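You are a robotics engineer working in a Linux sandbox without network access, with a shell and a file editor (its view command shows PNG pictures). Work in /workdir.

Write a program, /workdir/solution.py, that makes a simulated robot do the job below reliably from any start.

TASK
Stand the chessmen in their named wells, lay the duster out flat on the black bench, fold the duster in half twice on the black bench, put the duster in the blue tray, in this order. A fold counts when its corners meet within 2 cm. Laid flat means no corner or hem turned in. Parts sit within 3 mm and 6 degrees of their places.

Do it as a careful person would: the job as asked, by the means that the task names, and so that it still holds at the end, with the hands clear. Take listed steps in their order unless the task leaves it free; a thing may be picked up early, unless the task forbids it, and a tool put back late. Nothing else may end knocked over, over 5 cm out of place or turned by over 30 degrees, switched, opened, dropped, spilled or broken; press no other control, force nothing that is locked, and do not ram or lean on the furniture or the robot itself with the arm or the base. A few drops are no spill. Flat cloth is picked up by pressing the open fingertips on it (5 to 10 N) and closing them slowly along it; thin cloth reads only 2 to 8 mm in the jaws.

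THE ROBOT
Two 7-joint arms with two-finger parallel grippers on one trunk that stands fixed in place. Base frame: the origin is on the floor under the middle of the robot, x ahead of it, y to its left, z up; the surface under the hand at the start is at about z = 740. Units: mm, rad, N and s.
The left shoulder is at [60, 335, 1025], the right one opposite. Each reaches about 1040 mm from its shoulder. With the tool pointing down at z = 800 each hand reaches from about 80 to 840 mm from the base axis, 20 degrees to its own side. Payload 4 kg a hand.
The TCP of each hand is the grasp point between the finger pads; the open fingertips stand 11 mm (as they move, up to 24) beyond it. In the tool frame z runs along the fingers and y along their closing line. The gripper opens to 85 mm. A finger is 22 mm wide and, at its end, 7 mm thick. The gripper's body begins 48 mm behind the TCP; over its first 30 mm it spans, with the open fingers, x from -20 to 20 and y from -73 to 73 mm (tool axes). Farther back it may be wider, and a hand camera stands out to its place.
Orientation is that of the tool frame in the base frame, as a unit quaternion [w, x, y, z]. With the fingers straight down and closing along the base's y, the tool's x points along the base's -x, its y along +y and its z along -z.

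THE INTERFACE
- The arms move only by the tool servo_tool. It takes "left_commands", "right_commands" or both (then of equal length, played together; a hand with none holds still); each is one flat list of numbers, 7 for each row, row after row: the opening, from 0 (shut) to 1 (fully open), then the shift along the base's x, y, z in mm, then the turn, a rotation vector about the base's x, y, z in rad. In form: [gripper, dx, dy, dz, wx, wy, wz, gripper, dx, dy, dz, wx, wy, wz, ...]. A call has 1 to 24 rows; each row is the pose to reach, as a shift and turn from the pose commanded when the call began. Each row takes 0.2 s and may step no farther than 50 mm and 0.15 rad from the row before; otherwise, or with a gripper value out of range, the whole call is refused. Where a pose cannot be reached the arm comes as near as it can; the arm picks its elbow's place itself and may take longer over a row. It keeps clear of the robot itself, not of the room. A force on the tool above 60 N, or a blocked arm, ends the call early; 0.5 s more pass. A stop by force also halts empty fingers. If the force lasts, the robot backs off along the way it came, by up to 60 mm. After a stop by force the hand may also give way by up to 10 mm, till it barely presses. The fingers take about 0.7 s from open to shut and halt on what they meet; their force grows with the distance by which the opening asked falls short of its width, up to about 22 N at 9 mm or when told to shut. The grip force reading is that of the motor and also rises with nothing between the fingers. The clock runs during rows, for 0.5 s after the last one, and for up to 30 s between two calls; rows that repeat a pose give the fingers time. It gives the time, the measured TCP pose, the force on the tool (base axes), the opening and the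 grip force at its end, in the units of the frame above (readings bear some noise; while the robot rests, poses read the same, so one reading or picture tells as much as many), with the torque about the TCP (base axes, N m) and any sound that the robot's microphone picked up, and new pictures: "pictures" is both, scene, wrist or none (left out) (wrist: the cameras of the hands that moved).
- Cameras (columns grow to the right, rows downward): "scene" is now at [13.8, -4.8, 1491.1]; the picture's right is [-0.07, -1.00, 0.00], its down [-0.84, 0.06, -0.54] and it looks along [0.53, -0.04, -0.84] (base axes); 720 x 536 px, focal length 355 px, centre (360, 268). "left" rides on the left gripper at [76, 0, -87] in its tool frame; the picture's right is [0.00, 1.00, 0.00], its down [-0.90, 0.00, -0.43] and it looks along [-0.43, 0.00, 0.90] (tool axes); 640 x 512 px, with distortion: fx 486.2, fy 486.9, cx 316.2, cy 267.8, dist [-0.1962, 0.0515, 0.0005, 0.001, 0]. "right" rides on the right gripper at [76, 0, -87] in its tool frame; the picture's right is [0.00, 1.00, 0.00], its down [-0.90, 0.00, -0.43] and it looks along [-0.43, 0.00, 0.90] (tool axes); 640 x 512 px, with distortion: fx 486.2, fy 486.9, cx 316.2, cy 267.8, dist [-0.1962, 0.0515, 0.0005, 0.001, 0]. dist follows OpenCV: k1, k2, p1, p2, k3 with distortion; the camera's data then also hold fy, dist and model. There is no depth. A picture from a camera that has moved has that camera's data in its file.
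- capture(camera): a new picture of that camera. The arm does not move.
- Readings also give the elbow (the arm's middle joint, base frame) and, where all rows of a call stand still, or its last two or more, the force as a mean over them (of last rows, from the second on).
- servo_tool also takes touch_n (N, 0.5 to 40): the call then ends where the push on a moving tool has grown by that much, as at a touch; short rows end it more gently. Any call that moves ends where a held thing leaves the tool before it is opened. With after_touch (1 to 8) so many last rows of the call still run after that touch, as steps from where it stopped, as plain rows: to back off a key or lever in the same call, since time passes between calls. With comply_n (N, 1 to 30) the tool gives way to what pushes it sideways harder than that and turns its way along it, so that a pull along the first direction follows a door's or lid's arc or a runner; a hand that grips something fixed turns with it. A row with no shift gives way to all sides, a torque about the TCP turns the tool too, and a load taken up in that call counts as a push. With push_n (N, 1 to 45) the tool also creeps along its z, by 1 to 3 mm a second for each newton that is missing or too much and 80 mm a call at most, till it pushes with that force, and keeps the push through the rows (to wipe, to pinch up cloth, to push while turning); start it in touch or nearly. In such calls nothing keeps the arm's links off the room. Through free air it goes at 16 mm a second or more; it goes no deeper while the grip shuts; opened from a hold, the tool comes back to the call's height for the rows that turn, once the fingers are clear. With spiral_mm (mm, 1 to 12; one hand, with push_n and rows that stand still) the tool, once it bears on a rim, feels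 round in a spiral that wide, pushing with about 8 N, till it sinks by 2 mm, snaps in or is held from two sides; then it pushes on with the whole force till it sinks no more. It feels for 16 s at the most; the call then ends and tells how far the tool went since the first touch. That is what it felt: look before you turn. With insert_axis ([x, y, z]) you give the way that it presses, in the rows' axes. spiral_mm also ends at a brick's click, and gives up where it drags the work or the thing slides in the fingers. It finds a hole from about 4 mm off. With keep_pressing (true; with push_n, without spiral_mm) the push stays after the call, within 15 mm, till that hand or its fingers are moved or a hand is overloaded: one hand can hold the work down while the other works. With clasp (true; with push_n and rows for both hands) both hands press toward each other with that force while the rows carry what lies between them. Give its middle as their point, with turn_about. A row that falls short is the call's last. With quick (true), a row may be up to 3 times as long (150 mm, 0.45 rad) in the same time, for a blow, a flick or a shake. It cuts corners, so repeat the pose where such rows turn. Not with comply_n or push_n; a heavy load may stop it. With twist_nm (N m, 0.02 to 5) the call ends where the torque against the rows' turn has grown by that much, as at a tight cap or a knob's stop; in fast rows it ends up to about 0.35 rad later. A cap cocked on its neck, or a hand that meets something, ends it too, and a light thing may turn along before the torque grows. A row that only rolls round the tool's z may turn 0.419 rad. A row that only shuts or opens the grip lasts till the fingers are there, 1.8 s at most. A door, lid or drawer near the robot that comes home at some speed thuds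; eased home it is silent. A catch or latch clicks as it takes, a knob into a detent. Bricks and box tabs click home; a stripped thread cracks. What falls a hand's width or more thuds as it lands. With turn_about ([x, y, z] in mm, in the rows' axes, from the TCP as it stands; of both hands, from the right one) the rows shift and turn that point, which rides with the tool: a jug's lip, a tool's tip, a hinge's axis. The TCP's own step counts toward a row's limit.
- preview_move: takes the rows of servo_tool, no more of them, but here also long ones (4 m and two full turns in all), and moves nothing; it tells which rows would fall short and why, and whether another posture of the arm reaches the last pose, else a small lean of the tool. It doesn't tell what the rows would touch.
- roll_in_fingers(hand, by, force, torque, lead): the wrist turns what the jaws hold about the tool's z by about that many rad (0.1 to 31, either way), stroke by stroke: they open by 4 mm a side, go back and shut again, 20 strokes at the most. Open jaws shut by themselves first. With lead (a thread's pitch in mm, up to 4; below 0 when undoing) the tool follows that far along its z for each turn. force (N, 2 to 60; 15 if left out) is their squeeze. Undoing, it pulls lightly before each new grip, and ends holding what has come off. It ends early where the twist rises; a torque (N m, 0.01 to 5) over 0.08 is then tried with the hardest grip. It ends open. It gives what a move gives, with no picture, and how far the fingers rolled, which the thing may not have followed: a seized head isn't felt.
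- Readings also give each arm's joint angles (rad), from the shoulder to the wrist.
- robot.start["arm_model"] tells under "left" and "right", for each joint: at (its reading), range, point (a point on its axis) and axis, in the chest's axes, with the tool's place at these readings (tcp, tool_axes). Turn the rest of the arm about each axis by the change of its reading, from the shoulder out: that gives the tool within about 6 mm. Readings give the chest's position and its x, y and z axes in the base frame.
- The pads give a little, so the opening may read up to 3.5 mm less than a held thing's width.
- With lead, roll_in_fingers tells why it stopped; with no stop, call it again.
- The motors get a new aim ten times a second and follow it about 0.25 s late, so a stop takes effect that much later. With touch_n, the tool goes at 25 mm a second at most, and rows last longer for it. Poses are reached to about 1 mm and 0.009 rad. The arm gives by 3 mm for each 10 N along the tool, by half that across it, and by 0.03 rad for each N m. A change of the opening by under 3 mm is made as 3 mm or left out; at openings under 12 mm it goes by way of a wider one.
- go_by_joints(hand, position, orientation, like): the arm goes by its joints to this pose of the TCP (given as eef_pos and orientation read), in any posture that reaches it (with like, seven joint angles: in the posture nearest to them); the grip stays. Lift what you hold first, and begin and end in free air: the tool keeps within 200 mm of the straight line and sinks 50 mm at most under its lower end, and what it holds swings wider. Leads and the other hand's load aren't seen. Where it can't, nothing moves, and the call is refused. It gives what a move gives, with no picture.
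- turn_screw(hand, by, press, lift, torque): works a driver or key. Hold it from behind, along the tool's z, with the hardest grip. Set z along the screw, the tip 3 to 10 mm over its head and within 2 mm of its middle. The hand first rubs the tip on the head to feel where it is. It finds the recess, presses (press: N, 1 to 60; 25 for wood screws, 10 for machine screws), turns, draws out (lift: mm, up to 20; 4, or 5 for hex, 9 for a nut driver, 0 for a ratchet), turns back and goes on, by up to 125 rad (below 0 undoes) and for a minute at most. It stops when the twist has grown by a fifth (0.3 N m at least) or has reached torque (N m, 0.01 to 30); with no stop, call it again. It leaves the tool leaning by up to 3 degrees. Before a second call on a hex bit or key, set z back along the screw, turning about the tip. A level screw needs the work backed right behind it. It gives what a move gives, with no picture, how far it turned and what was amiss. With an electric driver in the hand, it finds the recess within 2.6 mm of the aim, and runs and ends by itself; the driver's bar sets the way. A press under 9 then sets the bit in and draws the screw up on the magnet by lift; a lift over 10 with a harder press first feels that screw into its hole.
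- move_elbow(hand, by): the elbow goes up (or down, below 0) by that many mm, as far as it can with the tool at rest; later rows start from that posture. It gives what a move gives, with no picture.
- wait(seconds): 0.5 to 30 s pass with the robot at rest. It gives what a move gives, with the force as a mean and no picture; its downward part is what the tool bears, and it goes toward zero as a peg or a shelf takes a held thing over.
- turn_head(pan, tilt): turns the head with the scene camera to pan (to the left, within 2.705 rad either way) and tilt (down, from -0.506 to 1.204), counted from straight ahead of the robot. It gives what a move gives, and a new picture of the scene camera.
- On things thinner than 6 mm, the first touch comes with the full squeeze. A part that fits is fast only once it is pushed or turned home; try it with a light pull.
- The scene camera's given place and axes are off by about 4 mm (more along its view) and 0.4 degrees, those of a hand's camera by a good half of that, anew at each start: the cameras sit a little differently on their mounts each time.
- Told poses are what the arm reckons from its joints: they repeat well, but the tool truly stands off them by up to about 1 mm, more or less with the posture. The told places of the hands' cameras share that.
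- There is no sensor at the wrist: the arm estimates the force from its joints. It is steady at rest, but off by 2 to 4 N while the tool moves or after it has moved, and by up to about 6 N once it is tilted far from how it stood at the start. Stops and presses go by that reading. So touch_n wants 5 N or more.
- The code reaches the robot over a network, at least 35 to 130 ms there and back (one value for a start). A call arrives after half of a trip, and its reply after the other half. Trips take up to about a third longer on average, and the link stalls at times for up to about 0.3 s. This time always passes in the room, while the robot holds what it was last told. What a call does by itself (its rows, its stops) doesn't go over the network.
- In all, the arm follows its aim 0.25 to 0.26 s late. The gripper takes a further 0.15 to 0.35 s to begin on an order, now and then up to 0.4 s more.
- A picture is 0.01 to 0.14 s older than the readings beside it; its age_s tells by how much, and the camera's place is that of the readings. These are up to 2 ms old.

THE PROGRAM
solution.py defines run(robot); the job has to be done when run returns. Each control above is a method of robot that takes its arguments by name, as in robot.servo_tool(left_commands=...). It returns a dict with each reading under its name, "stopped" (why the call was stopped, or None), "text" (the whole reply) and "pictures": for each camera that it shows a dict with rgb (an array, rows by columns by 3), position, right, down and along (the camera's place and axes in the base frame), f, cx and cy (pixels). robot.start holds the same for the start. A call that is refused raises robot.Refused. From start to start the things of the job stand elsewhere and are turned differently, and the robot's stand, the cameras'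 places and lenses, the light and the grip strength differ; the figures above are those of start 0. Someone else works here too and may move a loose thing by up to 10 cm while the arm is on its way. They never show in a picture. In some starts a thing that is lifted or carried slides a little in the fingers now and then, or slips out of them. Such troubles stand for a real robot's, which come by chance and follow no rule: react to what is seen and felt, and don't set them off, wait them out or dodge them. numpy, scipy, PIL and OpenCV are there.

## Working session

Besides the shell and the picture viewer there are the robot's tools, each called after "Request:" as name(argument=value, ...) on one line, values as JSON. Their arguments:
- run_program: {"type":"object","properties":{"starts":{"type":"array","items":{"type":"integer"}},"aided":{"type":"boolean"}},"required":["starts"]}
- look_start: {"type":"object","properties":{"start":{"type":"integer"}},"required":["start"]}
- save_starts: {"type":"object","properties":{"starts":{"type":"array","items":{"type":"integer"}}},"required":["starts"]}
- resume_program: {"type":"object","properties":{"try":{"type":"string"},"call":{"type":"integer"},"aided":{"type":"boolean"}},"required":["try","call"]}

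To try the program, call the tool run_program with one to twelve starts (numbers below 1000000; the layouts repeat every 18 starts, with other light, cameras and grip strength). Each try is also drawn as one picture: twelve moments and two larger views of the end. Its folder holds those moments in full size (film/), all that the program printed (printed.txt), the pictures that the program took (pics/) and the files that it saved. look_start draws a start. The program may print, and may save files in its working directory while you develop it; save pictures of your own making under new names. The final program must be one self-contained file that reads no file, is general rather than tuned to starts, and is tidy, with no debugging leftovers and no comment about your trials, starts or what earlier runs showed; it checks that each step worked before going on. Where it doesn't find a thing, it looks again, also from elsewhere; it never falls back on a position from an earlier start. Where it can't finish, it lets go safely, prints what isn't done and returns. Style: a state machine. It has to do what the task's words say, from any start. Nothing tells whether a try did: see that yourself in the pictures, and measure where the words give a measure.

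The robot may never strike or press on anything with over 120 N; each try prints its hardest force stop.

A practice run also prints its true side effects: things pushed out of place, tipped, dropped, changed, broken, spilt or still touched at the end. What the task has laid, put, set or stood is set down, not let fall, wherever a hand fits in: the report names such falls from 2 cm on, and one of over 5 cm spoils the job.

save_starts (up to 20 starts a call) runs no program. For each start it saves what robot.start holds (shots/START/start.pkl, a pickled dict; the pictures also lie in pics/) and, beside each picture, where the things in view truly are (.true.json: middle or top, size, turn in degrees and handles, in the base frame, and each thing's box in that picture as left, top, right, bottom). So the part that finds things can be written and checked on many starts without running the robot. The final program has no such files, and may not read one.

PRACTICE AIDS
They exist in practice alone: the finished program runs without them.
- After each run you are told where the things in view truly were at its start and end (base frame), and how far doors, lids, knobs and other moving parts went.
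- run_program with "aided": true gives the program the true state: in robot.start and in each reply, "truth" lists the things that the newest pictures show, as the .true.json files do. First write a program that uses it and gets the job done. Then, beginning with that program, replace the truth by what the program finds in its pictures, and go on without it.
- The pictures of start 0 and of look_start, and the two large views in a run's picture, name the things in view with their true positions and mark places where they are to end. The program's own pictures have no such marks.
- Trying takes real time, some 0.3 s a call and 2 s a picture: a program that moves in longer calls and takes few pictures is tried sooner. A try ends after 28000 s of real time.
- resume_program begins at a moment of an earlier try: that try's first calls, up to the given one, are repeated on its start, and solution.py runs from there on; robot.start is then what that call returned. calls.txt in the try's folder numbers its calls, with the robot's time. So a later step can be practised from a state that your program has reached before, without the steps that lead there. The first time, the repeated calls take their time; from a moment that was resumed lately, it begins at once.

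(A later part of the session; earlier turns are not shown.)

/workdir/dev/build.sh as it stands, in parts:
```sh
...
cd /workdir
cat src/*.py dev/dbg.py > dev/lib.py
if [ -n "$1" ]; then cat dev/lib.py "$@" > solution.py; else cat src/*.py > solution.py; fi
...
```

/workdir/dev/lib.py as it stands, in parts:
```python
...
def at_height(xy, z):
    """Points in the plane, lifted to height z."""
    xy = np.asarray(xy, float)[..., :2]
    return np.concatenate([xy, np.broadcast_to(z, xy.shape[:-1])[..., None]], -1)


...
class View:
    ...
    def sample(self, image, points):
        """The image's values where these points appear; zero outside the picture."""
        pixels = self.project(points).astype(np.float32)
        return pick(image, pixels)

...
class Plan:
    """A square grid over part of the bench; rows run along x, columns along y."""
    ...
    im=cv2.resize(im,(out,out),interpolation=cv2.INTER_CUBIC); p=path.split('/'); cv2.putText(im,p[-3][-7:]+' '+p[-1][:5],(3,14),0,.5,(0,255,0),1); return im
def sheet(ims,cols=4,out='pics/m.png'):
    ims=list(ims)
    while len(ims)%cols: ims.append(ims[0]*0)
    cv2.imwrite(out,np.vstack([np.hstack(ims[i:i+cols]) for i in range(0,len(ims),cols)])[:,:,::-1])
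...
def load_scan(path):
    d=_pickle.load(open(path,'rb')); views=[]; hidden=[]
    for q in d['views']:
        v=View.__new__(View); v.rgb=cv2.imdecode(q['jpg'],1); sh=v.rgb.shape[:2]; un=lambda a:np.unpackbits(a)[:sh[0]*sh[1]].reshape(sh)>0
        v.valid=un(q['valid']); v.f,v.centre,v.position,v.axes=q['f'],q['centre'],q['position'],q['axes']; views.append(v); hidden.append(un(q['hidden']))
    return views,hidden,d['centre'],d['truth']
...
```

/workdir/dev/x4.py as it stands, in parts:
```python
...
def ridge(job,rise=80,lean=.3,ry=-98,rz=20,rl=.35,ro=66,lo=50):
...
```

View /workdir/runs/038_start4/shots.png

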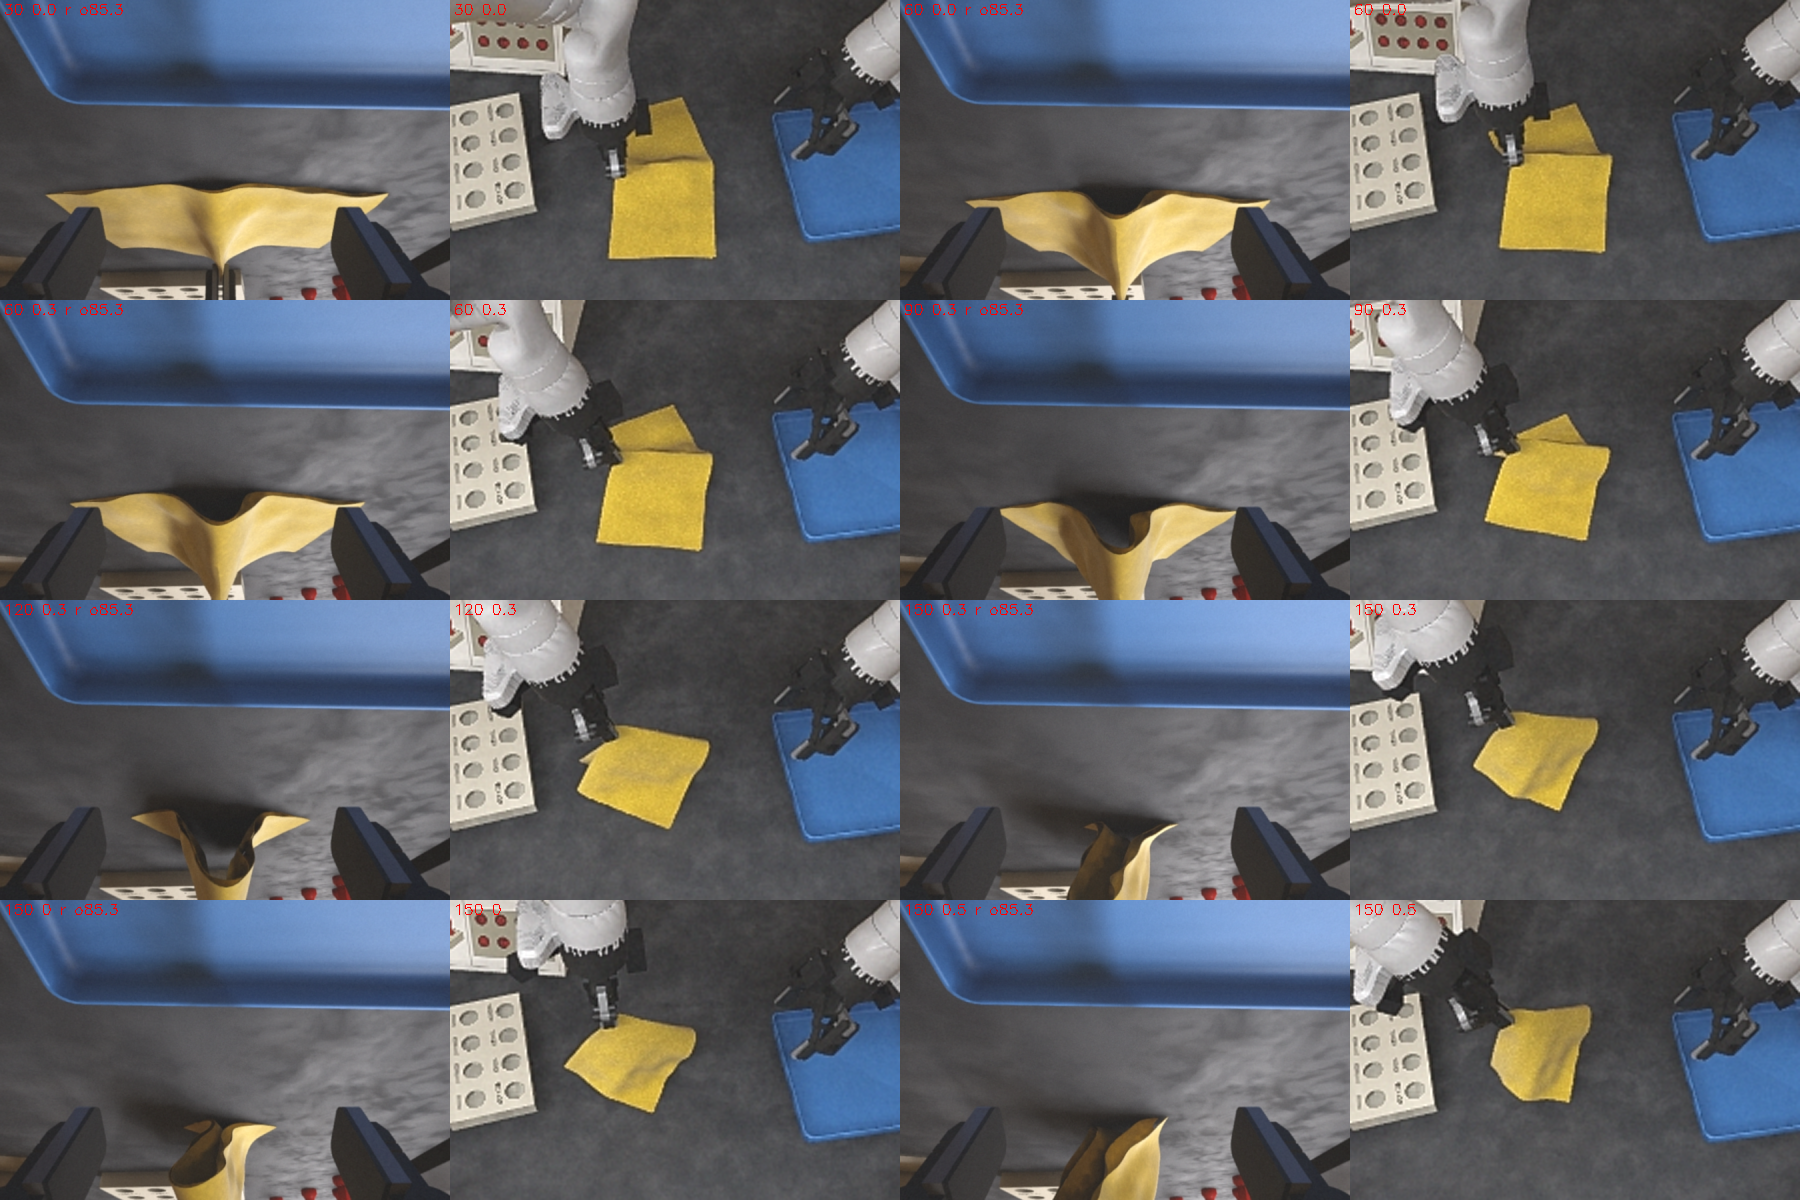

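```bash
cd /workdir; cat > /tmp/a.py <<'E'
exec(open('dev/lib.py').read())
import glob
ims=[]
for f in sorted(glob.glob('runs/050_start*/ridge*.pkl'))+['runs/042_start4/ridge.pkl']:
    views,hidden,more,_=load_scan(f)
    apex=more['apex'] if 'apex' in more else np.array([468,14,870.])
    v=views[2]; p=Plan(apex[:2]-(170,220),apex[:2]+(170,120),1.)
    im=v.sample(v.rgb,at_height(p.points,741)).astype(np.uint8)[::-1,::-1].copy()
    cv2.putText(im,f[9:]+str(apex.round()),(3,14),0,.4,(255,0,0),1); ims.append(im[:340,:340])
sheet(ims,6,'pics/m.png')
E
python3 /tmp/a.py; grep -n "STATE second_fold" runs/050_start9/log.txt; awk '$2>600 && $2<666' runs/050_start9/trace.txt | cut -c1-250
```

```text
277:STATE second_fold t 602.8 rt 945.53
527:STATE second_fold t 1478.2 rt 3091.35
666:STATE second_fold t 1924.0 rt 4021.54
862:STATE second_fold t 2569.7 rt 5765.52
384 601.4 servo_t |l 450.2 379.5 1000.3 F 0.9 0.6 0.2 o 15.9 q -0.2 0.1 -0.1 1.9 0.0 0.9 -0.0 |r 472.1 47.6 1075.6 F 0.6 0.4 0.9 o 85.1 q 0.9 0.6 -0.1 1.0 0.4 1.6 -1.1 
385 601.4 capture camera=right |l 450.2 379.5 1000.3 F 0.9 0.6 0.2 o 15.9 q -0.2 0.1 -0.1 1.9 0.0 0.9 -0.0 |r 472.1 47.6 1075.6 F 0.6 0.4 0.9 o 85.1 q 0.9 0.6 -0.1 1.0 0.4 1.6 -1.1 
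386 602.8 servo_t |l 450.2 379.5 1000.4 F 0.2 1.3 0.4 o 15.9 q -0.2 0.1 -0.1 1.9 0.0 0.9 0.0 |r 375.7 68.8 1068.1 F -0.3 1.1 0.0 o 85.1 q 1.2 0.4 -0.1 1.4 0.7 1.4 -1.5 
387 602.8 capture camera=right |l 450.2 379.5 1000.4 F 0.2 1.3 0.4 o 15.9 q -0.2 0.1 -0.1 1.9 0.0 0.9 0.0 |r 375.7 68.8 1068.1 F -0.3 1.1 0.0 o 85.1 q 1.2 0.4 -0.1 1.4 0.7 1.4 -1.5 
388 609.1 servo_t |l 450.1 379.6 1000.5 F 1.1 1.6 -0.7 o 15.9 q -0.2 0.1 -0.1 1.9 0.0 0.9 0.0 |r 452.8 -128.8 919.2 F -1.4 1.5 0.5 o 76.2 q 0.5 0.4 0.1 1.8 -0.2 0.9 -1.8 
389 612.2 servo_t |l 474.9 57.5 870.3 F 1.7 1.0 -1.1 o 50.0 q 0.7 0.6 0.3 1.6 -0.2 0.9 -2.0 |r 452.6 -128.8 919.1 F -1.7 0.9 0.6 o 76.2 q 0.5 0.4 0.1 1.8 -0.2 0.9 -1.8 
390 612.2 capture camera=left |l 474.9 57.5 870.3 F 1.7 1.0 -1.1 o 50.0 q 0.7 0.6 0.3 1.6 -0.2 0.9 -2.0 |r 452.6 -128.8 919.1 F -1.7 0.9 0.6 o 76.2 q 0.5 0.4 0.1 1.8 -0.2 0.9 -1.8 
391 613.6 servo_t |l 475.1 58.5 795.2 F 0.3 1.3 0.4 o 50.0 q 0.7 0.7 0.2 1.7 -0.2 0.8 -2.0 |r 452.6 -128.7 919.1 F -1.6 1.0 0.6 o 76.2 q 0.5 0.4 0.1 1.8 -0.2 0.9 -1.8 
392 614.8 servo_t |l 475.6 58.1 766.4 F 0.7 1.3 -1.1 o 50.0 q 0.7 0.8 0.2 1.7 -0.2 0.7 -2.0 |r 452.6 -128.7 919.1 F -1.5 0.7 0.5 o 76.2 q 0.5 0.4 0.1 1.8 -0.2 0.9 -1.8 
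393 616.9 servo_t push_n=7.0 |l 475.9 57.8 761.9 F -0.9 2.4 5.4 o 50.3 q 0.7 0.8 0.2 1.7 -0.3 0.7 -1.9 |r 452.5 -128.7 919.2 F -1.6 0.7 0.5 o 76.2 q 0.5 0.4 0.1 1.8 -0.2 0.9 -1.8 
394 624.5 servo_t push_n=7.0 |l 475.8 56.7 765.4 F 1.0 0.6 8.3 o 4.8 q 0.7 0.8 0.2 1.7 -0.3 0.7 -1.9 |r 452.4 -128.8 919.2 F -1.5 0.7 0.4 o 76.2 q 0.5 0.4 0.1 1.8 -0.2 0.9 -1.8 
395 626.0 servo_t |l 475.1 57.7 790.7 F 1.5 2.4 -0.9 o 2.2 q 0.7 0.7 0.2 1.7 -0.2 0.7 -2.0 |r 452.6 -128.7 919.1 F -1.5 0.7 0.4 o 76.2 q 0.5 0.4 0.1 1.8 -0.2 0.9 -1.8 
396 628.1 servo_t |l 475.0 65.2 863.6 F 2.8 1.0 -1.3 o 2.2 q 0.4 0.6 0.0 1.8 -0.5 0.7 -1.6 |r 452.6 -128.8 919.1 F -1.5 0.7 0.5 o 76.2 q 0.5 0.4 0.1 1.8 -0.2 0.9 -1.8 
397 628.1 capture camera=right |l 475.0 65.2 863.6 F 2.8 1.0 -1.3 o 2.2 q 0.4 0.6 0.0 1.8 -0.5 0.7 -1.6 |r 452.6 -128.8 919.1 F -1.5 0.7 0.5 o 76.2 q 0.5 0.4 0.1 1.8 -0.2 0.9 -1.8 
398 629.1 servo_t |l 475.3 65.2 863.4 F 3.5 0.3 -0.6 o 2.2 q 0.4 0.6 0.0 1.8 -0.5 0.7 -1.6 |r 503.5 -127.8 918.5 F -0.5 1.0 0.9 o 76.2 q 0.5 0.5 0.1 1.6 -0.2 1.0 -1.8 
399 629.1 capture camera=right |l 475.3 65.2 863.4 F 3.5 0.3 -0.6 o 2.2 q 0.4 0.6 0.0 1.8 -0.5 0.7 -1.6 |r 503.5 -127.8 918.5 F -0.5 1.0 0.9 o 76.2 q 0.5 0.5 0.1 1.6 -0.2 1.0 -1.8 
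400 630.0 servo_t |l 475.3 65.3 863.3 F 1.0 0.9 -2.2 o 2.2 q 0.4 0.6 0.0 1.8 -0.5 0.7 -1.6 |r 501.8 -89.2 918.5 F -0.4 0.6 0.2 o 76.2 q 0.5 0.5 0.1 1.6 -0.2 1.0 -1.9 
401 630.0 capture camera=right |l 475.3 65.3 863.3 F 1.0 0.9 -2.2 o 2.2 q 0.4 0.6 0.0 1.8 -0.5 0.7 -1.6 |r 501.8 -89.2 918.5 F -0.4 0.6 0.2 o 76.2 q 0.5 0.5 0.1 1.6 -0.2 1.0 -1.9 
402 631.2 servo_t |l 475.3 65.1 863.3 F 1.8 1.4 -2.5 o 2.2 q 0.4 0.6 0.0 1.8 -0.5 0.7 -1.6 |r 452.6 -91.7 919.5 F 0.1 0.4 0.3 o 76.2 q 0.6 0.4 0.1 1.7 -0.2 0.9 -1.9 
403 631.2 capture camera=right |l 475.3 65.1 863.3 F 1.8 1.4 -2.5 o 2.2 q 0.4 0.6 0.0 1.8 -0.5 0.7 -1.6 |r 452.6 -91.7 919.5 F 0.1 0.4 0.3 o 76.2 q 0.6 0.4 0.1 1.7 -0.2 0.9 -1.9 
404 633.9 servo_t |l 475.4 65.2 863.2 F -0.4 1.6 -1.3 o 2.2 q 0.4 0.6 0.0 1.8 -0.5 0.7 -1.6 |r 459.6 -59.2 810.0 F -0.6 2.0 -0.2 o 76.2 q 0.4 0.7 -0.1 1.9 -0.5 0.6 -1.6 
405 640.4 servo_t |l 475.3 65.2 863.4 F 0.9 0.2 0.1 o 2.2 q 0.4 0.6 0.0 1.8 -0.5 0.7 -1.6 |r 459.7 -59.3 810.0 F -0.7 1.2 -0.4 o 14.1 q 0.4 0.7 -0.1 1.9 -0.5 0.6 -1.6 
406 641.8 servo_t |l 475.3 65.2 863.3 F 0.9 0.1 -0.2 o 2.2 q 0.4 0.6 0.0 1.8 -0.5 0.7 -1.6 |r 459.7 -59.3 810.0 F -0.6 1.3 -0.4 o 1.9 q 0.4 0.7 -0.1 1.9 -0.5 0.6 -1.6 
407 643.5 servo_t |l 475.7 58.3 868.5 F 0.3 1.3 -0.7 o 2.2 q 0.7 0.6 0.2 1.6 -0.2 0.9 -2.0 |r 477.4 -71.7 869.5 F 0.0 1.5 0.4 o 1.9 q 0.7 0.6 0.2 1.6 -0.2 0.9 -2.0 
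408 644.2 servo_t |l 474.6 61.3 868.5 F 0.7 -0.1 -2.0 o 2.2 q 0.7 0.6 0.2 1.6 -0.2 0.9 -2.0 |r 476.8 -75.0 869.2 F 0.4 2.0 -0.7 o 1.9 q 0.7 0.6 0.2 1.6 -0.2 0.9 -2.0 
409 645.0 servo_t |l 474.7 63.7 868.8 F 0.7 -1.4 -2.5 o 2.2 q 0.7 0.6 0.2 1.6 -0.2 0.9 -2.0 |r 476.8 -76.4 869.3 F -0.2 3.5 -1.0 o 1.9 q 0.7 0.6 0.2 1.6 -0.2 0.9 -2.0 
410 647.2 servo_t |l 341.0 64.9 916.4 F 0.0 -3.3 -0.9 o 2.2 q 1.0 0.3 0.3 1.9 -0.1 0.9 -2.4 |r 341.5 -76.2 916.4 F -0.2 5.5 -0.3 o 1.9 q 0.9 0.3 0.2 1.9 -0.1 0.9 -2.0 
411 650.7 servo_t |l 536.1 65.7 776.2 F -1.3 -0.3 2.4 o 3.0 q 0.5 1.0 0.2 1.1 -0.3 1.3 -2.1 |r 535.1 -74.8 775.5 F -0.8 3.2 3.3 o 1.9 q 0.5 1.0 0.1 1.1 -0.2 1.3 -1.6 
412 652.1 servo_t |l 535.5 65.6 774.2 F 0.4 1.2 -0.4 o 23.7 q 0.5 1.0 0.2 1.1 -0.3 1.3 -2.1 |r 535.1 -75.8 774.6 F 0.4 0.1 -0.1 o 24.1 q 0.5 1.0 0.1 1.1 -0.2 1.3 -1.6 
413 654.0 servo_t |l 580.7 65.5 813.6 F 1.5 1.6 -1.3 o 23.7 q 0.5 1.1 0.2 0.9 -0.3 1.5 -2.1 |r 580.7 -75.2 814.0 F -0.4 0.7 -0.1 o 24.1 q 0.4 1.1 0.1 0.9 -0.2 1.5 -1.6 
414 655.3 servo_t |l 573.6 65.3 934.0 F 0.1 1.7 -1.1 o 23.7 q 0.6 0.7 0.3 1.2 -0.2 1.3 -2.2 |r 573.1 -75.2 933.3 F -0.4 -0.1 -0.3 o 24.1 q 0.5 0.7 0.2 1.2 -0.1 1.3 -1.7 
415 659.9 servo_t |l 385.2 -71.0 1060.4 F -0.6 2.0 -1.7 o 85.1 q 1.3 0.5 0.1 1.4 0.5 1.3 -1.5 |r 450.3 -519.6 1000.2 F 0.6 2.0 0.5 o 24.1 q -0.5 0.2 -0.0 1.8 0.0 0.9 0.0 
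416 660.7 servo_t |l 374.5 -78.9 1068.0 F 0.7 0.9 0.4 o 85.1 q 1.3 0.5 0.1 1.3 0.6 1.4 -1.4 |r 450.3 -519.5 1000.4 F 0.7 1.9 0.6 o 24.1 q -0.5 0.2 -0.0 1.8 0.0 0.9 0.0 
417 660.7 capture camera=left |l 374.5 -78.9 1068.0 F 0.7 0.9 0.4 o 85.1 q 1.3 0.5 0.1 1.3 0.6 1.4 -1.4 |r 450.3 -519.5 1000.4 F 0.7 1.9 0.6 o 24.1 q -0.5 0.2 -0.0 1.8 0.0 0.9 0.0 
418 662.2 servo_t |l 472.0 -57.0 1075.7 F 0.0 2.0 -1.9 o 85.1 q 0.9 0.6 0.0 1.0 0.3 1.6 -1.1 |r 450.2 -519.5 1000.5 F 0.2 2.4 0.6 o 24.1 q -0.5 0.2 -0.0 1.8 0.0 0.9 0.0 
419 662.2 capture camera=left |l 472.0 -57.0 1075.7 F 0.0 2.0 -1.9 o 85.1 q 0.9 0.6 0.0 1.0 0.3 1.6 -1.1 |r 450.2 -519.5 1000.5 F 0.2 2.4 0.6 o 24.1 q -0.5 0.2 -0.0 1.8 0.0 0.9 0.0 
420 663.5 servo_t |l 446.8 37.8 1076.6 F 1.8 0.4 1.0 o 85.1 q 0.8 0.2 0.1 1.5 0.2 1.1 -1.2 |r 450.3 -519.6 1000.4 F 0.1 1.2 0.5 o 24.1 q -0.5 0.2 -0.0 1.8 0.0 0.9 0.0 
421 663.5 capture camera=left |l 446.8 37.8 1076.6 F 1.8 0.4 1.0 o 85.1 q 0.8 0.2 0.1 1.5 0.2 1.1 -1.2 |r 450.3 -519.6 1000.4 F 0.1 1.2 0.5 o 24.1 q -0.5 0.2 -0.0 1.8 0.0 0.9 0.0 
422 664.9 servo_t |l 351.9 7.1 1067.9 F -0.4 0.3 -1.1 o 85.1 q 1.4 0.2 0.2 1.8 0.6 1.1 -1.9 |r 450.1 -519.5 1000.3 F -0.5 1.4 0.7 o 24.1 q -0.5 0.2 -0.0 1.8 0.0 0.9 0.0 
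423 664.9 capture camera=left |l 351.9 7.1 1067.9 F -0.4 0.3 -1.1 o 85.1 q 1.4 0.2 0.2 1.8 0.6 1.1 -1.9 |r 450.1 -519.5 1000.3 F -0.5 1.4 0.7 o 24.1 q -0.5 0.2 -0.0 1.8 0.0 0.9 0.0 
```

View /workdir/pics/m.png

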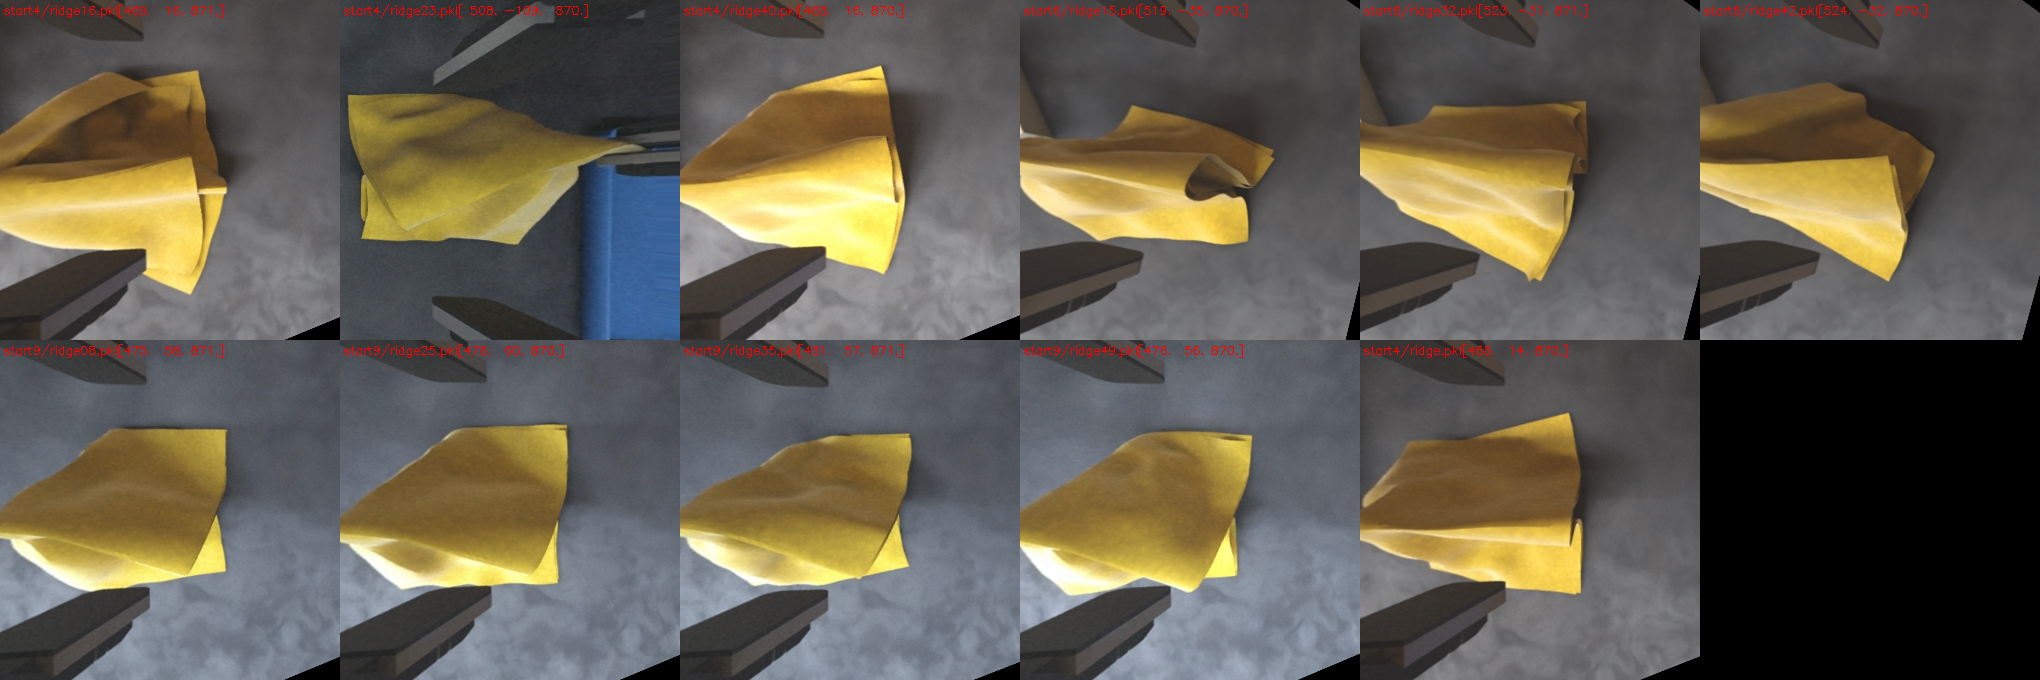

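```bash
cd /workdir; python3 -c "
import cv2,numpy as np
ims=[cv2.imread(f'runs/{r}_start4/shots.png') for r in ('036','037')]
cv2.imwrite('pics/m.png',cv2.resize(np.vstack([ims[0][:600],ims[1][:900]]),None,fx=1,fy=1))
"
```

```text
(no output)
```

View /workdir/pics/m.png

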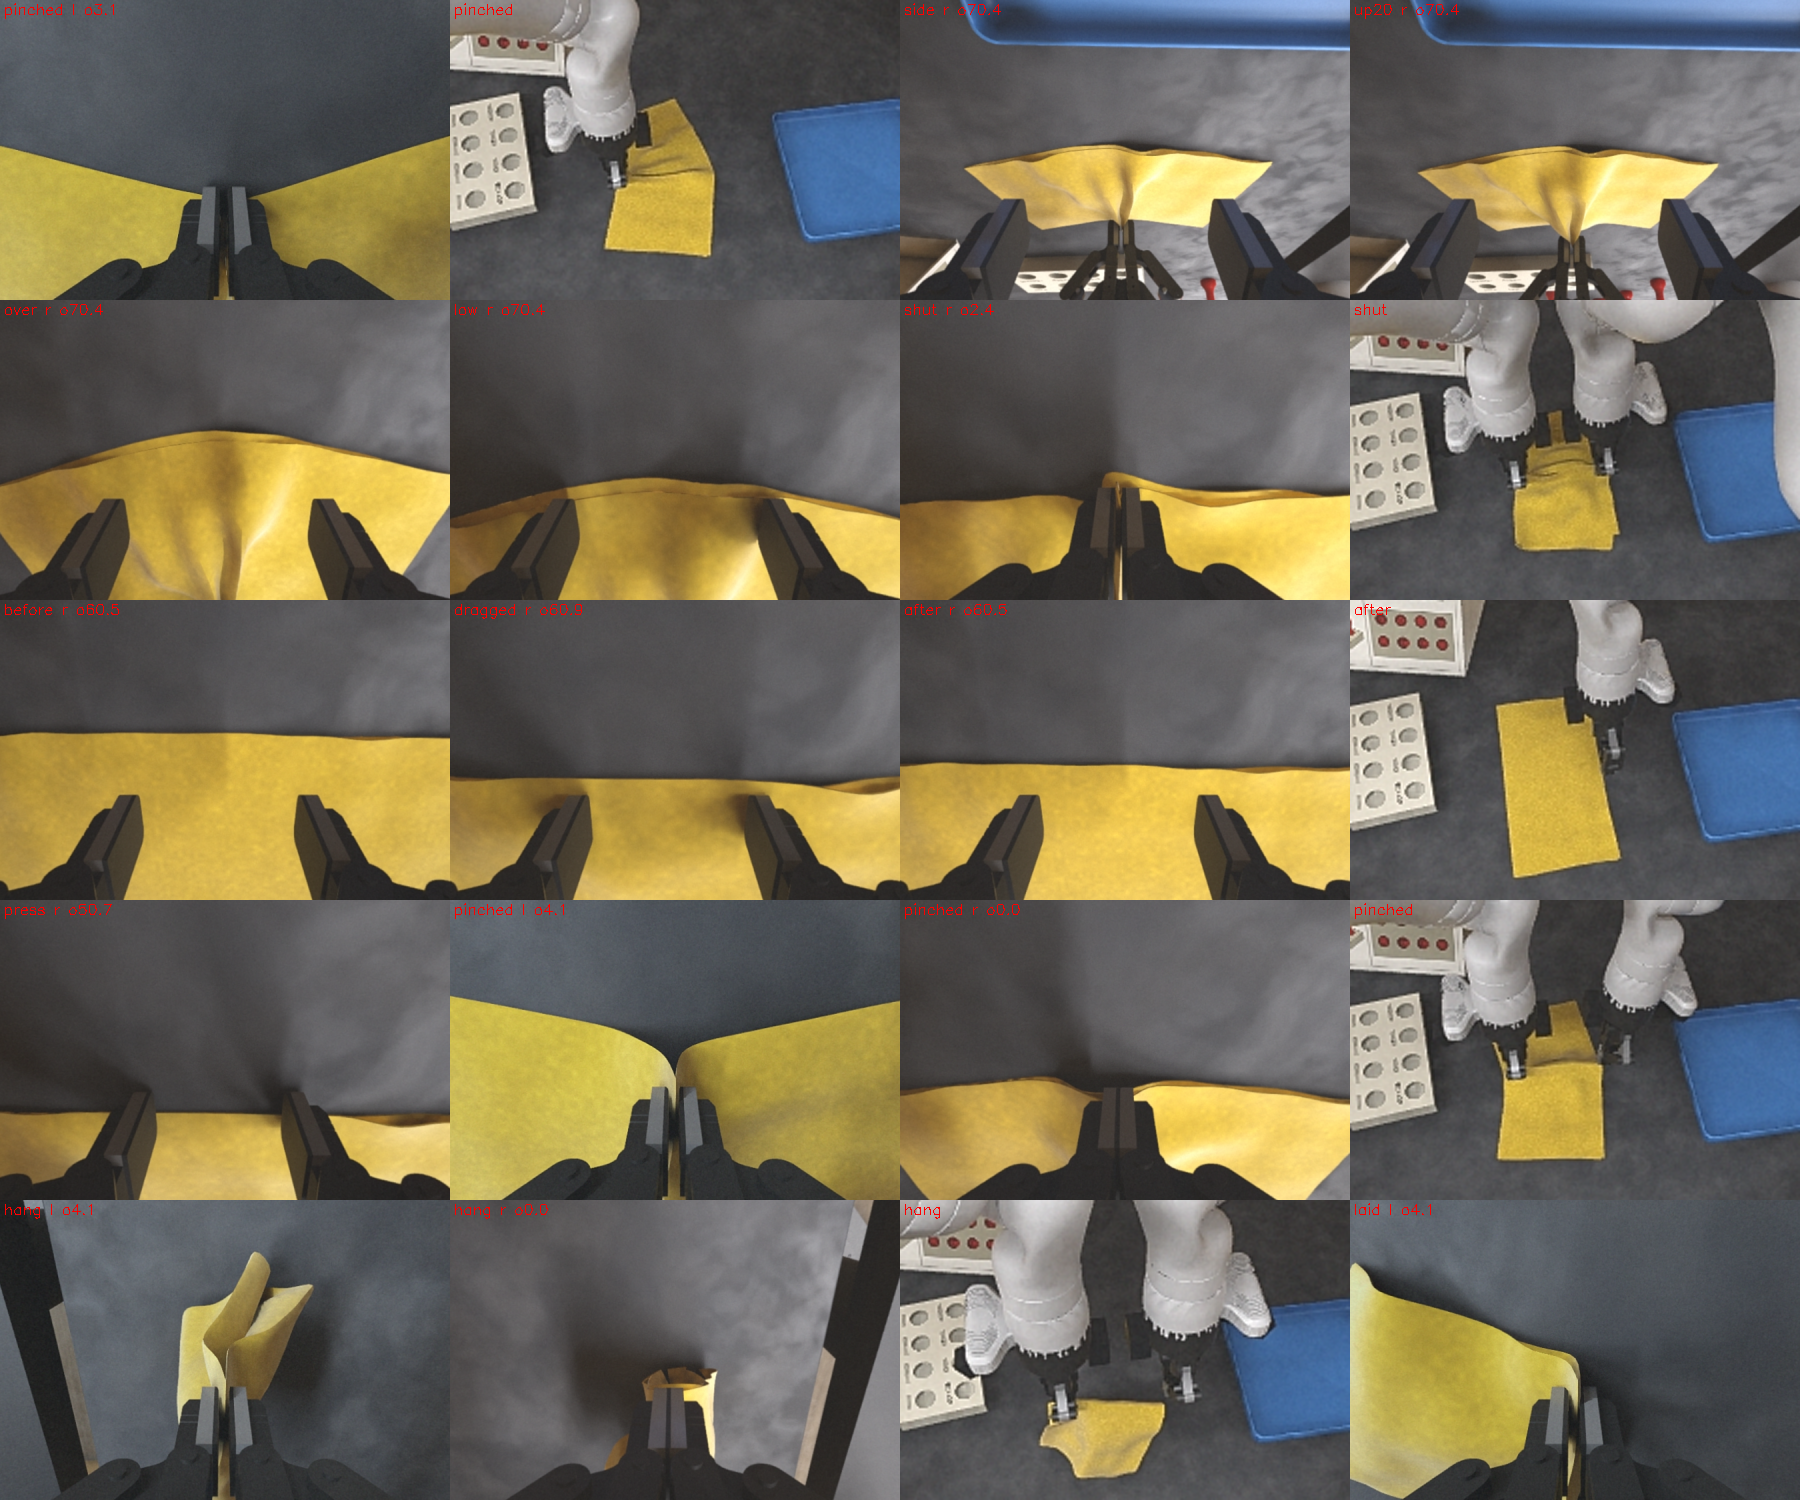

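```bash
cd /workdir; cat src/j_workplace.py src/g_hand.py; for s in 4 6 9; do grep -E "STATE (second_fold)" runs/050_start$s/log.txt | head -2; grep -E "^(tray |lane|stand|calib)" runs/050_start$s/log.txt | head -4| cut -c1-200; done; grep -E "SETBACK|short" runs/050_start*/log.txt | cut -c1-330
```

```text
# ---------------------------------------------------------------- the workplace

CAMERA_IN_TOOL = np.array([76.0, 0.0, -87.0])


class Workplace:
    """What is known about the bench, and safe ways over it."""

    def __init__(self, robot):
        self.body = Body(robot)
        self.left, self.right = self.body.arms
        self.front = self.stand = self.leaflet = self.tray = None
        self.labels = None   # the name of each well
        self.seated = set()  # the wells that have their chessmen
        self.loose = []      # the other chessmen
        self.spots = []      # red things that are not recognised yet
        self.heap = None     # points on the duster, while it is only in the way
        self.failures = 0    # setbacks since the job last got on
        self.chance = np.random.default_rng(0)

    def whim(self):
        """A cost by chance that grows with the failures, so that a plan that failed is not just repeated."""
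        return self.chance.uniform(0, min(self.failures, 4))

    def seated_man(self, well):
        return Man(KINDS[self.labels[well]], self.stand.place(WELLS[well], WELL_FLOOR), turn_z(self.stand.yaw))

    @property
    def men(self):
        return self.loose + [self.seated_man(well) for well in self.seated]

    def loose_places(self):
        return [man.middle[:2] for man in self.loose] + self.spots

    def others(self, man):
        return [other for other in self.men if not man or np.linalg.norm(other.middle - man.middle) > 10]

    def obstacles(self, but=None):
        """Points on everything that the hands must keep clear of."""
        points = [np.zeros((0, 3)), *(man.envelope for man in self.others(but))]
        points += [Man(KINDS['KING'], at_height(spot, BENCH_Z), np.eye(3)).envelope for spot in self.spots]
        if self.stand:
            points.append(self.stand.place(Plan(-Stand.half, Stand.half + 1, 10).points.reshape(-1, 2)))
        if self.leaflet:
            points.append(self.leaflet.points)
        if self.tray:
            points.append(self.tray.place(edge_model(Tray.half, 0)[0][::2]))
        if self.heap is not None:
            points.append(self.heap)
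        return np.concatenate(points)

    def travel(self, arm, goal, frame, load=None, step=45.0):
        """Goes up, over and down to a pose, at the lowest height that is clear.

        `load` holds points of what is carried, in the tool frame.
        """
        goal, start, points = np.asarray(goal, float), arm.position, self.obstacles()
        outward = unit((start + goal)[:2] / 2 - arm.shoulder[:2])

        def safe(position, row_frame):
            if (not 250 < arm.posture(position, row_frame)[0] < 728
                    or lowest_point(position, row_frame, arm.grip) < BENCH_Z + 14
                    or hand_clearance(position, row_frame, arm.grip, points) < 14):
                return False
            if load is None:
                return True
            carried = position + load @ row_frame.T
            near = points[np.linalg.norm(points - carried.mean(0), axis=1) < 80]
            return (carried[:, 2].min() > BENCH_Z + 14
                    and np.linalg.norm(near[:, None] - carried, axis=2).min(initial=np.inf) > 14)

        lowest = min(start[2], goal[2])
        for rise, bow in itertools.product(np.arange(0, 330, 20), (0, 70)):
            height = lowest + rise
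            first, last = at_height(start, max(height, start[2])), at_height(goal, max(height, goal[2]))
            across = [(last, frame)]
            if bow:
                across.insert(0, ((first + last) / 2 + at_height(bow * outward, 0), None))
            if all(safe(*row[1:]) for row in arm.path(across, 25.0, start=first)):
                ends = [(first, None)] if first[2] > start[2] + 1 else []
                return arm.move(*ends, *across, *([(goal, frame)] if last[2] > goal[2] + 1 else []), step=step)
        raise Setback(f'there is no clear way for the {arm.name} hand')

    def park(self, *arms):
        """Takes the hands out of the head camera's view of the bench."""
        for arm in arms or self.body.arms:
            place = np.array([380.0, 560.0 if arm is self.left else -480.0, 1060.0])
            if np.linalg.norm(arm.position - place) > 20:
                self.travel(arm, place, tool_frame(arm.side * np.pi / 2))
                arm.straighten()

    def look_poses(self, arm, target, distance, slant, yaws, lean=0.0):
        """Hand poses (yaw, position, frame) from which its camera sees the target `slant` off the vertical."""
        points, poses = self.obstacles(), []
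        for yaw in yaws:
            frame = tool_frame(yaw, max(slant - 0.42, lean))
            eye = target + distance * at_height(-np.sin(slant) * heading(yaw), np.cos(slant))
            position = eye - frame @ CAMERA_IN_TOOL
            if arm.can_reach(position, frame) and hand_clearance(position, frame, arm.grip, points) > 18:
                poses.append((yaw, position, frame))
        return poses

    def effort(self, arm, position, frame):
        """A measure of how far the wrist must turn for a pose, and of how near its limit it gets."""
        roll = arm.posture(position, frame)[2]
        return abs(roll - arm.roll) + 4 * max(abs(roll - np.pi) - 2.3, 0)

    def look_down(self, arm, target, distance):
        """A view of a place from above, and what the fingers hide in it; None if it is out of reach."""
        arm.grip = FULL_OPENING
        poses = self.look_poses(arm, target, distance, 0.1, np.arange(12) * np.pi / 6, lean=-0.3)
        if not poses:
            return None
        self.travel(arm, *min(poses, key=lambda pose: self.effort(arm, *pose[1:]) + 2 * self.whim())[1:])
        view = self.body.look(arm.name)
        return view, fingers_in(view, arm)

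    def overviews(self, point):
        """Views of the bench, each with what the robot hides in it: first the head's, then the hands'."""
        self.park()
        for aside in (0, 0.4, -0.4):
            view = self.body.aim_head(turn_z(aside) @ at_height(point, BENCH_Z))
            yield view, arms_in(view, self.body.arms)
        for arm in self.body.arms[::1 if point[1] > 0 else -1]:
            for x, y in ((400, 480), (620, 480), (620, 110), (400, 110)):
                sight = self.look_down(arm, np.array([x, arm.side * y, BENCH_Z]), 470)
                if sight:
                    yield sight
            self.park(arm)

    def known_red(self, view, margin, but=None):
        return grow(silhouette(view, [part for man in self.others(but) for part in man.parts]), margin)

    def note_stand(self, view, hidden):
        """Looks for the stand in an overview, and notes it if it is new or has moved."""
        if self.leaflet:
            hidden = hidden | silhouette(view, [self.leaflet.solid]) & ~silhouette(view, [self.stand.solid] if self.stand else [])
        stand, strength = search_stand(view, hidden, (250, -350), (850, 700))
        flog('stand seen',stand.pose,strength) #DBG
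        if strength > 0.3 and not self.stand:
            self.stand = stand
        elif strength > 0.3 and np.linalg.norm(stand.centre - self.stand.centre) > 20:
            self.stand = Stand(*stand.centre, self.stand.yaw + wrap(stand.yaw - self.stand.yaw, np.pi))
        return strength > 0.3

    def note_red(self, view, hidden):
        """Forgets the loose chessmen that an overview shows to be gone, and notes new red things."""
        red, shown = red_mask(view) & ~hidden, view.valid & ~hidden
        if self.leaflet:
            printed = silhouette(view, [self.leaflet.solid])
            red &= ~(printed & grow(white_mask(view, hidden), 3)) & ~ndimage.binary_erosion(printed, iterations=8)
        slack = 0.012 * view.f
        missing = shown & ~grow(red | yellow_mask(view), slack)
        self.loose = [man for man in self.loose
                      if np.sum(missing[outline := silhouette(view, man.parts)]) <= 0.3 * outline.sum()]
        for spot in red_spots(view, red & ~self.known_red(view, slack)):
            if all(np.linalg.norm(spot - other) > 30 for other in self.spots):
                self.spots.append(spot)
        flog('red',len(self.loose),len(self.seated),'spots',np.array(self.spots)) #DBG

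    def survey_bench(self):
        """Looks for the leaflet, the stand and the chessmen; the more has failed, the farther it looks."""
        self.spots, found = [], False
        for count, (view, hidden) in enumerate(self.overviews((480, 170))):
            found = found or self.note_stand(view, hidden)
            if count < 3 and not self.leaflet:
                self.leaflet = find_leaflet(view, hidden | grow(silhouette(view, [self.stand.solid] if found else []), 3))
            self.note_red(view, hidden)
            if found and (len(self.men) + len(self.spots) >= len(WELLS) or count >= 4 * (self.failures - 1)):
                break
        return found

# ---------------------------------------------------------------- the hand's shape

def finger_boxes(opening):
    """Boxes (low and high corner, tool frame) around the pads, fingers and their links."""
    tip, pad = fingertip_reach(opening), opening / 2
    one_side = [((-11, pad, tip - 38), (11, pad + 7.5, tip)),
                ((-8, pad, tip - 38), (8, pad + 13, tip - 5)),
                ((-18, max(pad - 6, 0), tip - 44), (18, pad + 24, tip - 37)),
                ((-18, max(pad - 6, 0), tip - 52), (18, pad + 32, tip - 44)),
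                ((-20, max(pad - 20, 0), tip - 60), (20, min(pad + 36, 74), tip - 52)),
                ((-20, max(pad - 20, 0), tip - 68), (20, min(pad + 40, 74), tip - 60)),
                ((-20, 0, tip - 78), (20, min(pad + 46, 74), tip - 68)),
                ((-20, 0, -100), (20, 63 + 0.12 * opening, tip - 78))]
    other_side = [((a[0], -b[1], a[2]), (b[0], -a[1], b[2])) for a, b in one_side]
    return np.array(one_side + other_side, float)


WRIST_BOXES = np.array([((-38, -38, -150), (38, 38, -85)), ((-52, -20, -128), (0, 20, -80)),
                        ((30, -24, -128), (100, 24, -76)), ((0, -48, -195), (90, 48, -125)),
                        ((-48, -48, -360), (48, 48, -150))], float)


def hand_boxes(opening):
    return np.concatenate([finger_boxes(opening), WRIST_BOXES])


def hand_clearance(position, frame, opening, points):
    """The least distance from the hand to any of the points."""
    local = (points - position) @ frame
    local = local[(np.abs(local[:, :2]).max(1) < 140) & (local[:, 2] < 65)]
    if len(local) == 0:
        return 40.0
    boxes = hand_boxes(opening)
    outside = np.maximum(np.maximum(boxes[:, 0] - local[:, None], local[:, None] - boxes[:, 1]), 0)
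    return min(float(np.sqrt((outside ** 2).sum(2).min())), 40.0)


def hand_corners(position, frame, boxes):
    return [position + block(*box.T) @ frame.T for box in boxes]


def lowest_point(position, frame, opening):
    boxes = hand_boxes(opening)
    return position[2] + np.minimum(boxes[:, 0] * frame[2], boxes[:, 1] * frame[2]).sum(1).min()


def fingers_in(view, arm):
    """The pixels of a hand's own camera that its fingers cover."""
    parts = hand_corners(arm.position, arm.frame, finger_boxes(max(arm.opening, 0))[[0, 1, 2, 3, 8, 9, 10, 11]])
    return grow(silhouette(view, parts), 8)


def arms_in(view, arms):
    """The pixels that these arms cover in the view of a camera that they do not carry."""
    parts = []
    for arm in arms:
        joints = [arm.shoulder - 170 * UP, arm.shoulder, arm.reading('elbow'),
                  arm.position - WRIST_TO_TCP * arm.frame[:, 2]]
        for a, b in zip(joints, joints[1:]):
            parts += [ball(62, a + t * (b - a)) for t in np.linspace(0, 1, 12)]
        parts += hand_corners(arm.position, arm.frame, hand_boxes(arm.opening))
    ahead = [part for part in parts if ((part - view.position) @ view.axes[:, 2]).min() > 10]
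    return grow(silhouette(view, ahead), 3)


# ---------------------------------------------------------------- the other things on the bench

LEAFLET_WIDTH, LEAFLET_DEPTH, LEAFLET_HEIGHT = 420.0, 195.0, 265.0
BENCH_PLAN = Plan((150, -860), (1150, 860), 4.0)


def white_mask(view, hidden):
    """Bright, nearly colourless pixels."""
    colours, pale = channels(view), paleness(view)
    under = view.sample(pale, at_height(BENCH_PLAN.points[40:130, 110:320], BENCH_Z))
    return (pale > np.median(under) + 0.45) & (colours.min(0) > 0.68 * colours.max(0)) & ~hidden


class Leaflet:
    """The tent card at the back of the bench, given by the ends of its front foot."""

    def __init__(self, right_end, left_end):
        along = unit(left_end - right_end)
        spare = max(LEAFLET_WIDTH - np.linalg.norm(left_end - right_end), 0) + 5
        start, back = right_end - spare * along, -left_of(along)
        length = np.linalg.norm(left_end - right_end) + 2 * spare
        u, v = np.meshgrid(np.linspace(0, length, 36), np.linspace(0, LEAFLET_DEPTH, 41))
        rise = LEAFLET_HEIGHT * (1 - np.abs(2 * v / LEAFLET_DEPTH - 1))
        sheet = at_height(start + u[..., None] * along + v[..., None] * back, BENCH_Z + rise)
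        self.points = sheet.reshape(-1, 3)
        self.solid = sheet[::20, ::35].reshape(-1, 3)


def find_leaflet(view, hidden):
    """Finds the straight front foot of the largest white thing."""
    white = cleaned(white_mask(view, hidden), 40)
    face = BENCH_PLAN.of(view, white) > 0.5
    face = cv2.morphologyEx(face.astype(np.uint8), cv2.MORPH_CLOSE, np.ones((5, 5))) > 0
    face[:75] = False
    found = blobs(face, 1500)
    if not found:
        return None
    columns = np.unique(found[0][:, 0])
    foot = BENCH_PLAN.places([(c, found[0][found[0][:, 0] == c, 1].min()) for c in columns])
    lines = [np.abs((foot - a) @ left_of(unit(b - a))) < 5
             for a, b in itertools.combinations(foot[::5], 2) if abs(bearing(b - a) - np.pi / 2) < 0.8]
    if not lines:
        return None
    on_line = foot[max(lines, key=np.sum)]
    return Leaflet(on_line[0], on_line[-1])


def red_spots(view, mask):
    """Rough places of the red things in a mask; a long blob gives one for each end."""
    spots = []
    for pixels in blobs(mask, 12):
        places = view.on_plane(pixels, BENCH_Z + 25)[:, :2]
        area = len(pixels) * (np.linalg.norm(view.on_plane(pixels[0], BENCH_Z) - view.position) / view.f) ** 2
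        if area > 250 and 150 < places[:, 0].mean() < 900 and abs(places[:, 1].mean()) < 800:
            spots.append(places.mean(0))
    return spots

STATE second_fold t 953.2 rt 1718.27
STATE second_fold t 1309.2 rt 2630.94
stand seen [540.0, 207.0, 0.1] 0.74
tray view [439.0, -330.6, 0.0] 1.0 140
tray view [440.7, -328.7, 0.0] 1.0 140
tray view [438.5, -326.7, 0.0] 1.0 140
STATE second_fold t 900.9 rt 1660.79
STATE second_fold t 1688.8 rt 3504.15
stand seen [564.0, 177.0, 2.0] 0.71
tray view [440.9, -431.7, -0.0] 1.0 140
tray view [440.5, -429.5, -0.0] 1.0 133
tray view [438.2, -429.7, -0.0] 1.0 138
STATE second_fold t 602.8 rt 945.53
STATE second_fold t 1478.2 rt 3091.35
stand seen [591.0, 387.0, 1.8] 0.72
tray view [488.5, -332.2, 0.0] 1.0 140
tray view [490.7, -331.8, 0.0] 1.0 140
tray view [490.4, -329.2, 0.0] 1.0 140
runs/050_start4/log.txt:short left [466.4, 84.4, 866.0] [421.0, 83.3, 809.0] [-0.0, -0.2, -0.2] [0.4, 0.6, -0.2, 1.7, 0.2, 0.9, 1.0] stopped in row 18 (right hand): the held thing left the tool; the commanded pose is now the measured one
runs/050_start4/log.txt:SETBACK Setback('the left hand did not arrive: stopped in row 18 (right hand): the held thing left the tool; the commanded pose is now the measured one') t 453.5 call 317
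runs/050_start6/log.txt:short right [562.6, -224.9, 779.5] [556.6, -225.5, 768.0] [-0.1, 0.9, 0.2] [0.3, 0.8, 0.1, 1.6, -0.1, 0.7, -0.9] None
runs/050_start6/log.txt:SETBACK Setback('the right hand did not arrive: out of reach') t 341.1 call 241
runs/050_start6/log.txt:short right [416.1, -178.8, 827.6] [422.3, -177.9, 838.9] [0.4, -0.9, 0.1] [0.4, 0.5, 0.0, 2.0, -0.0, 0.6, -1.2] None
runs/050_start6/log.txt:short left [590.9, -218.2, 906.7] [630.7, -217.3, 918.8] [-2.2, -4.5, 3.0] [0.8, 1.0, -0.1, 0.8, 0.0, 1.1, -0.5] stopped in row 18 (left hand): the arm was blocked; the commanded pose is now the measured one
runs/050_start6/log.txt:SETBACK Setback('the left hand did not arrive: stopped in row 18 (left hand): the arm was blocked; the commanded pose is now the measured one') t 1283.3 call 739
runs/050_start6/log.txt:short left [584.7, -214.9, 904.0] [629.9, -218.3, 918.8] [-3.4, -6.0, 3.0] [0.8, 1.0, -0.1, 0.7, 0.0, 1.1, -0.5] stopped in row 18 (left hand): the arm was blocked; the commanded pose is now the measured one
runs/050_start6/log.txt:SETBACK Setback('the left hand did not arrive: stopped in row 18 (left hand): the arm was blocked; the commanded pose is now the measured one') t 2595.8 call 1436
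runs/050_start9/log.txt:short right [601.9, -110.0, 779.7] [594.3, -109.2, 768.0] [0.1, 0.9, 0.3] [0.4, 0.9, -0.0, 1.3, 0.0, 0.9, -1.2] None
runs/050_start9/log.txt:SETBACK Setback('the right hand did not arrive: out of reach') t 336.5 call 242
runs/050_start9/log.txt:short right [458.5, -134.4, 800.8] [466.5, -134.8, 812.4] [-0.2, -0.8, -0.4] [0.4, 0.7, -0.1, 1.8, 0.0, 0.7, -1.3] None
runs/050_start9/log.txt:short right [344.2, -10.3, 970.1] [351.9, -17.2, 1067.5] [-26.2, -17.7, 28.3] [1.0, 0.2, 0.0, 2.0, 0.2, 0.7, -2.2] stopped in row 9 (right hand): the arm was blocked; the commanded pose is now the measured one
```

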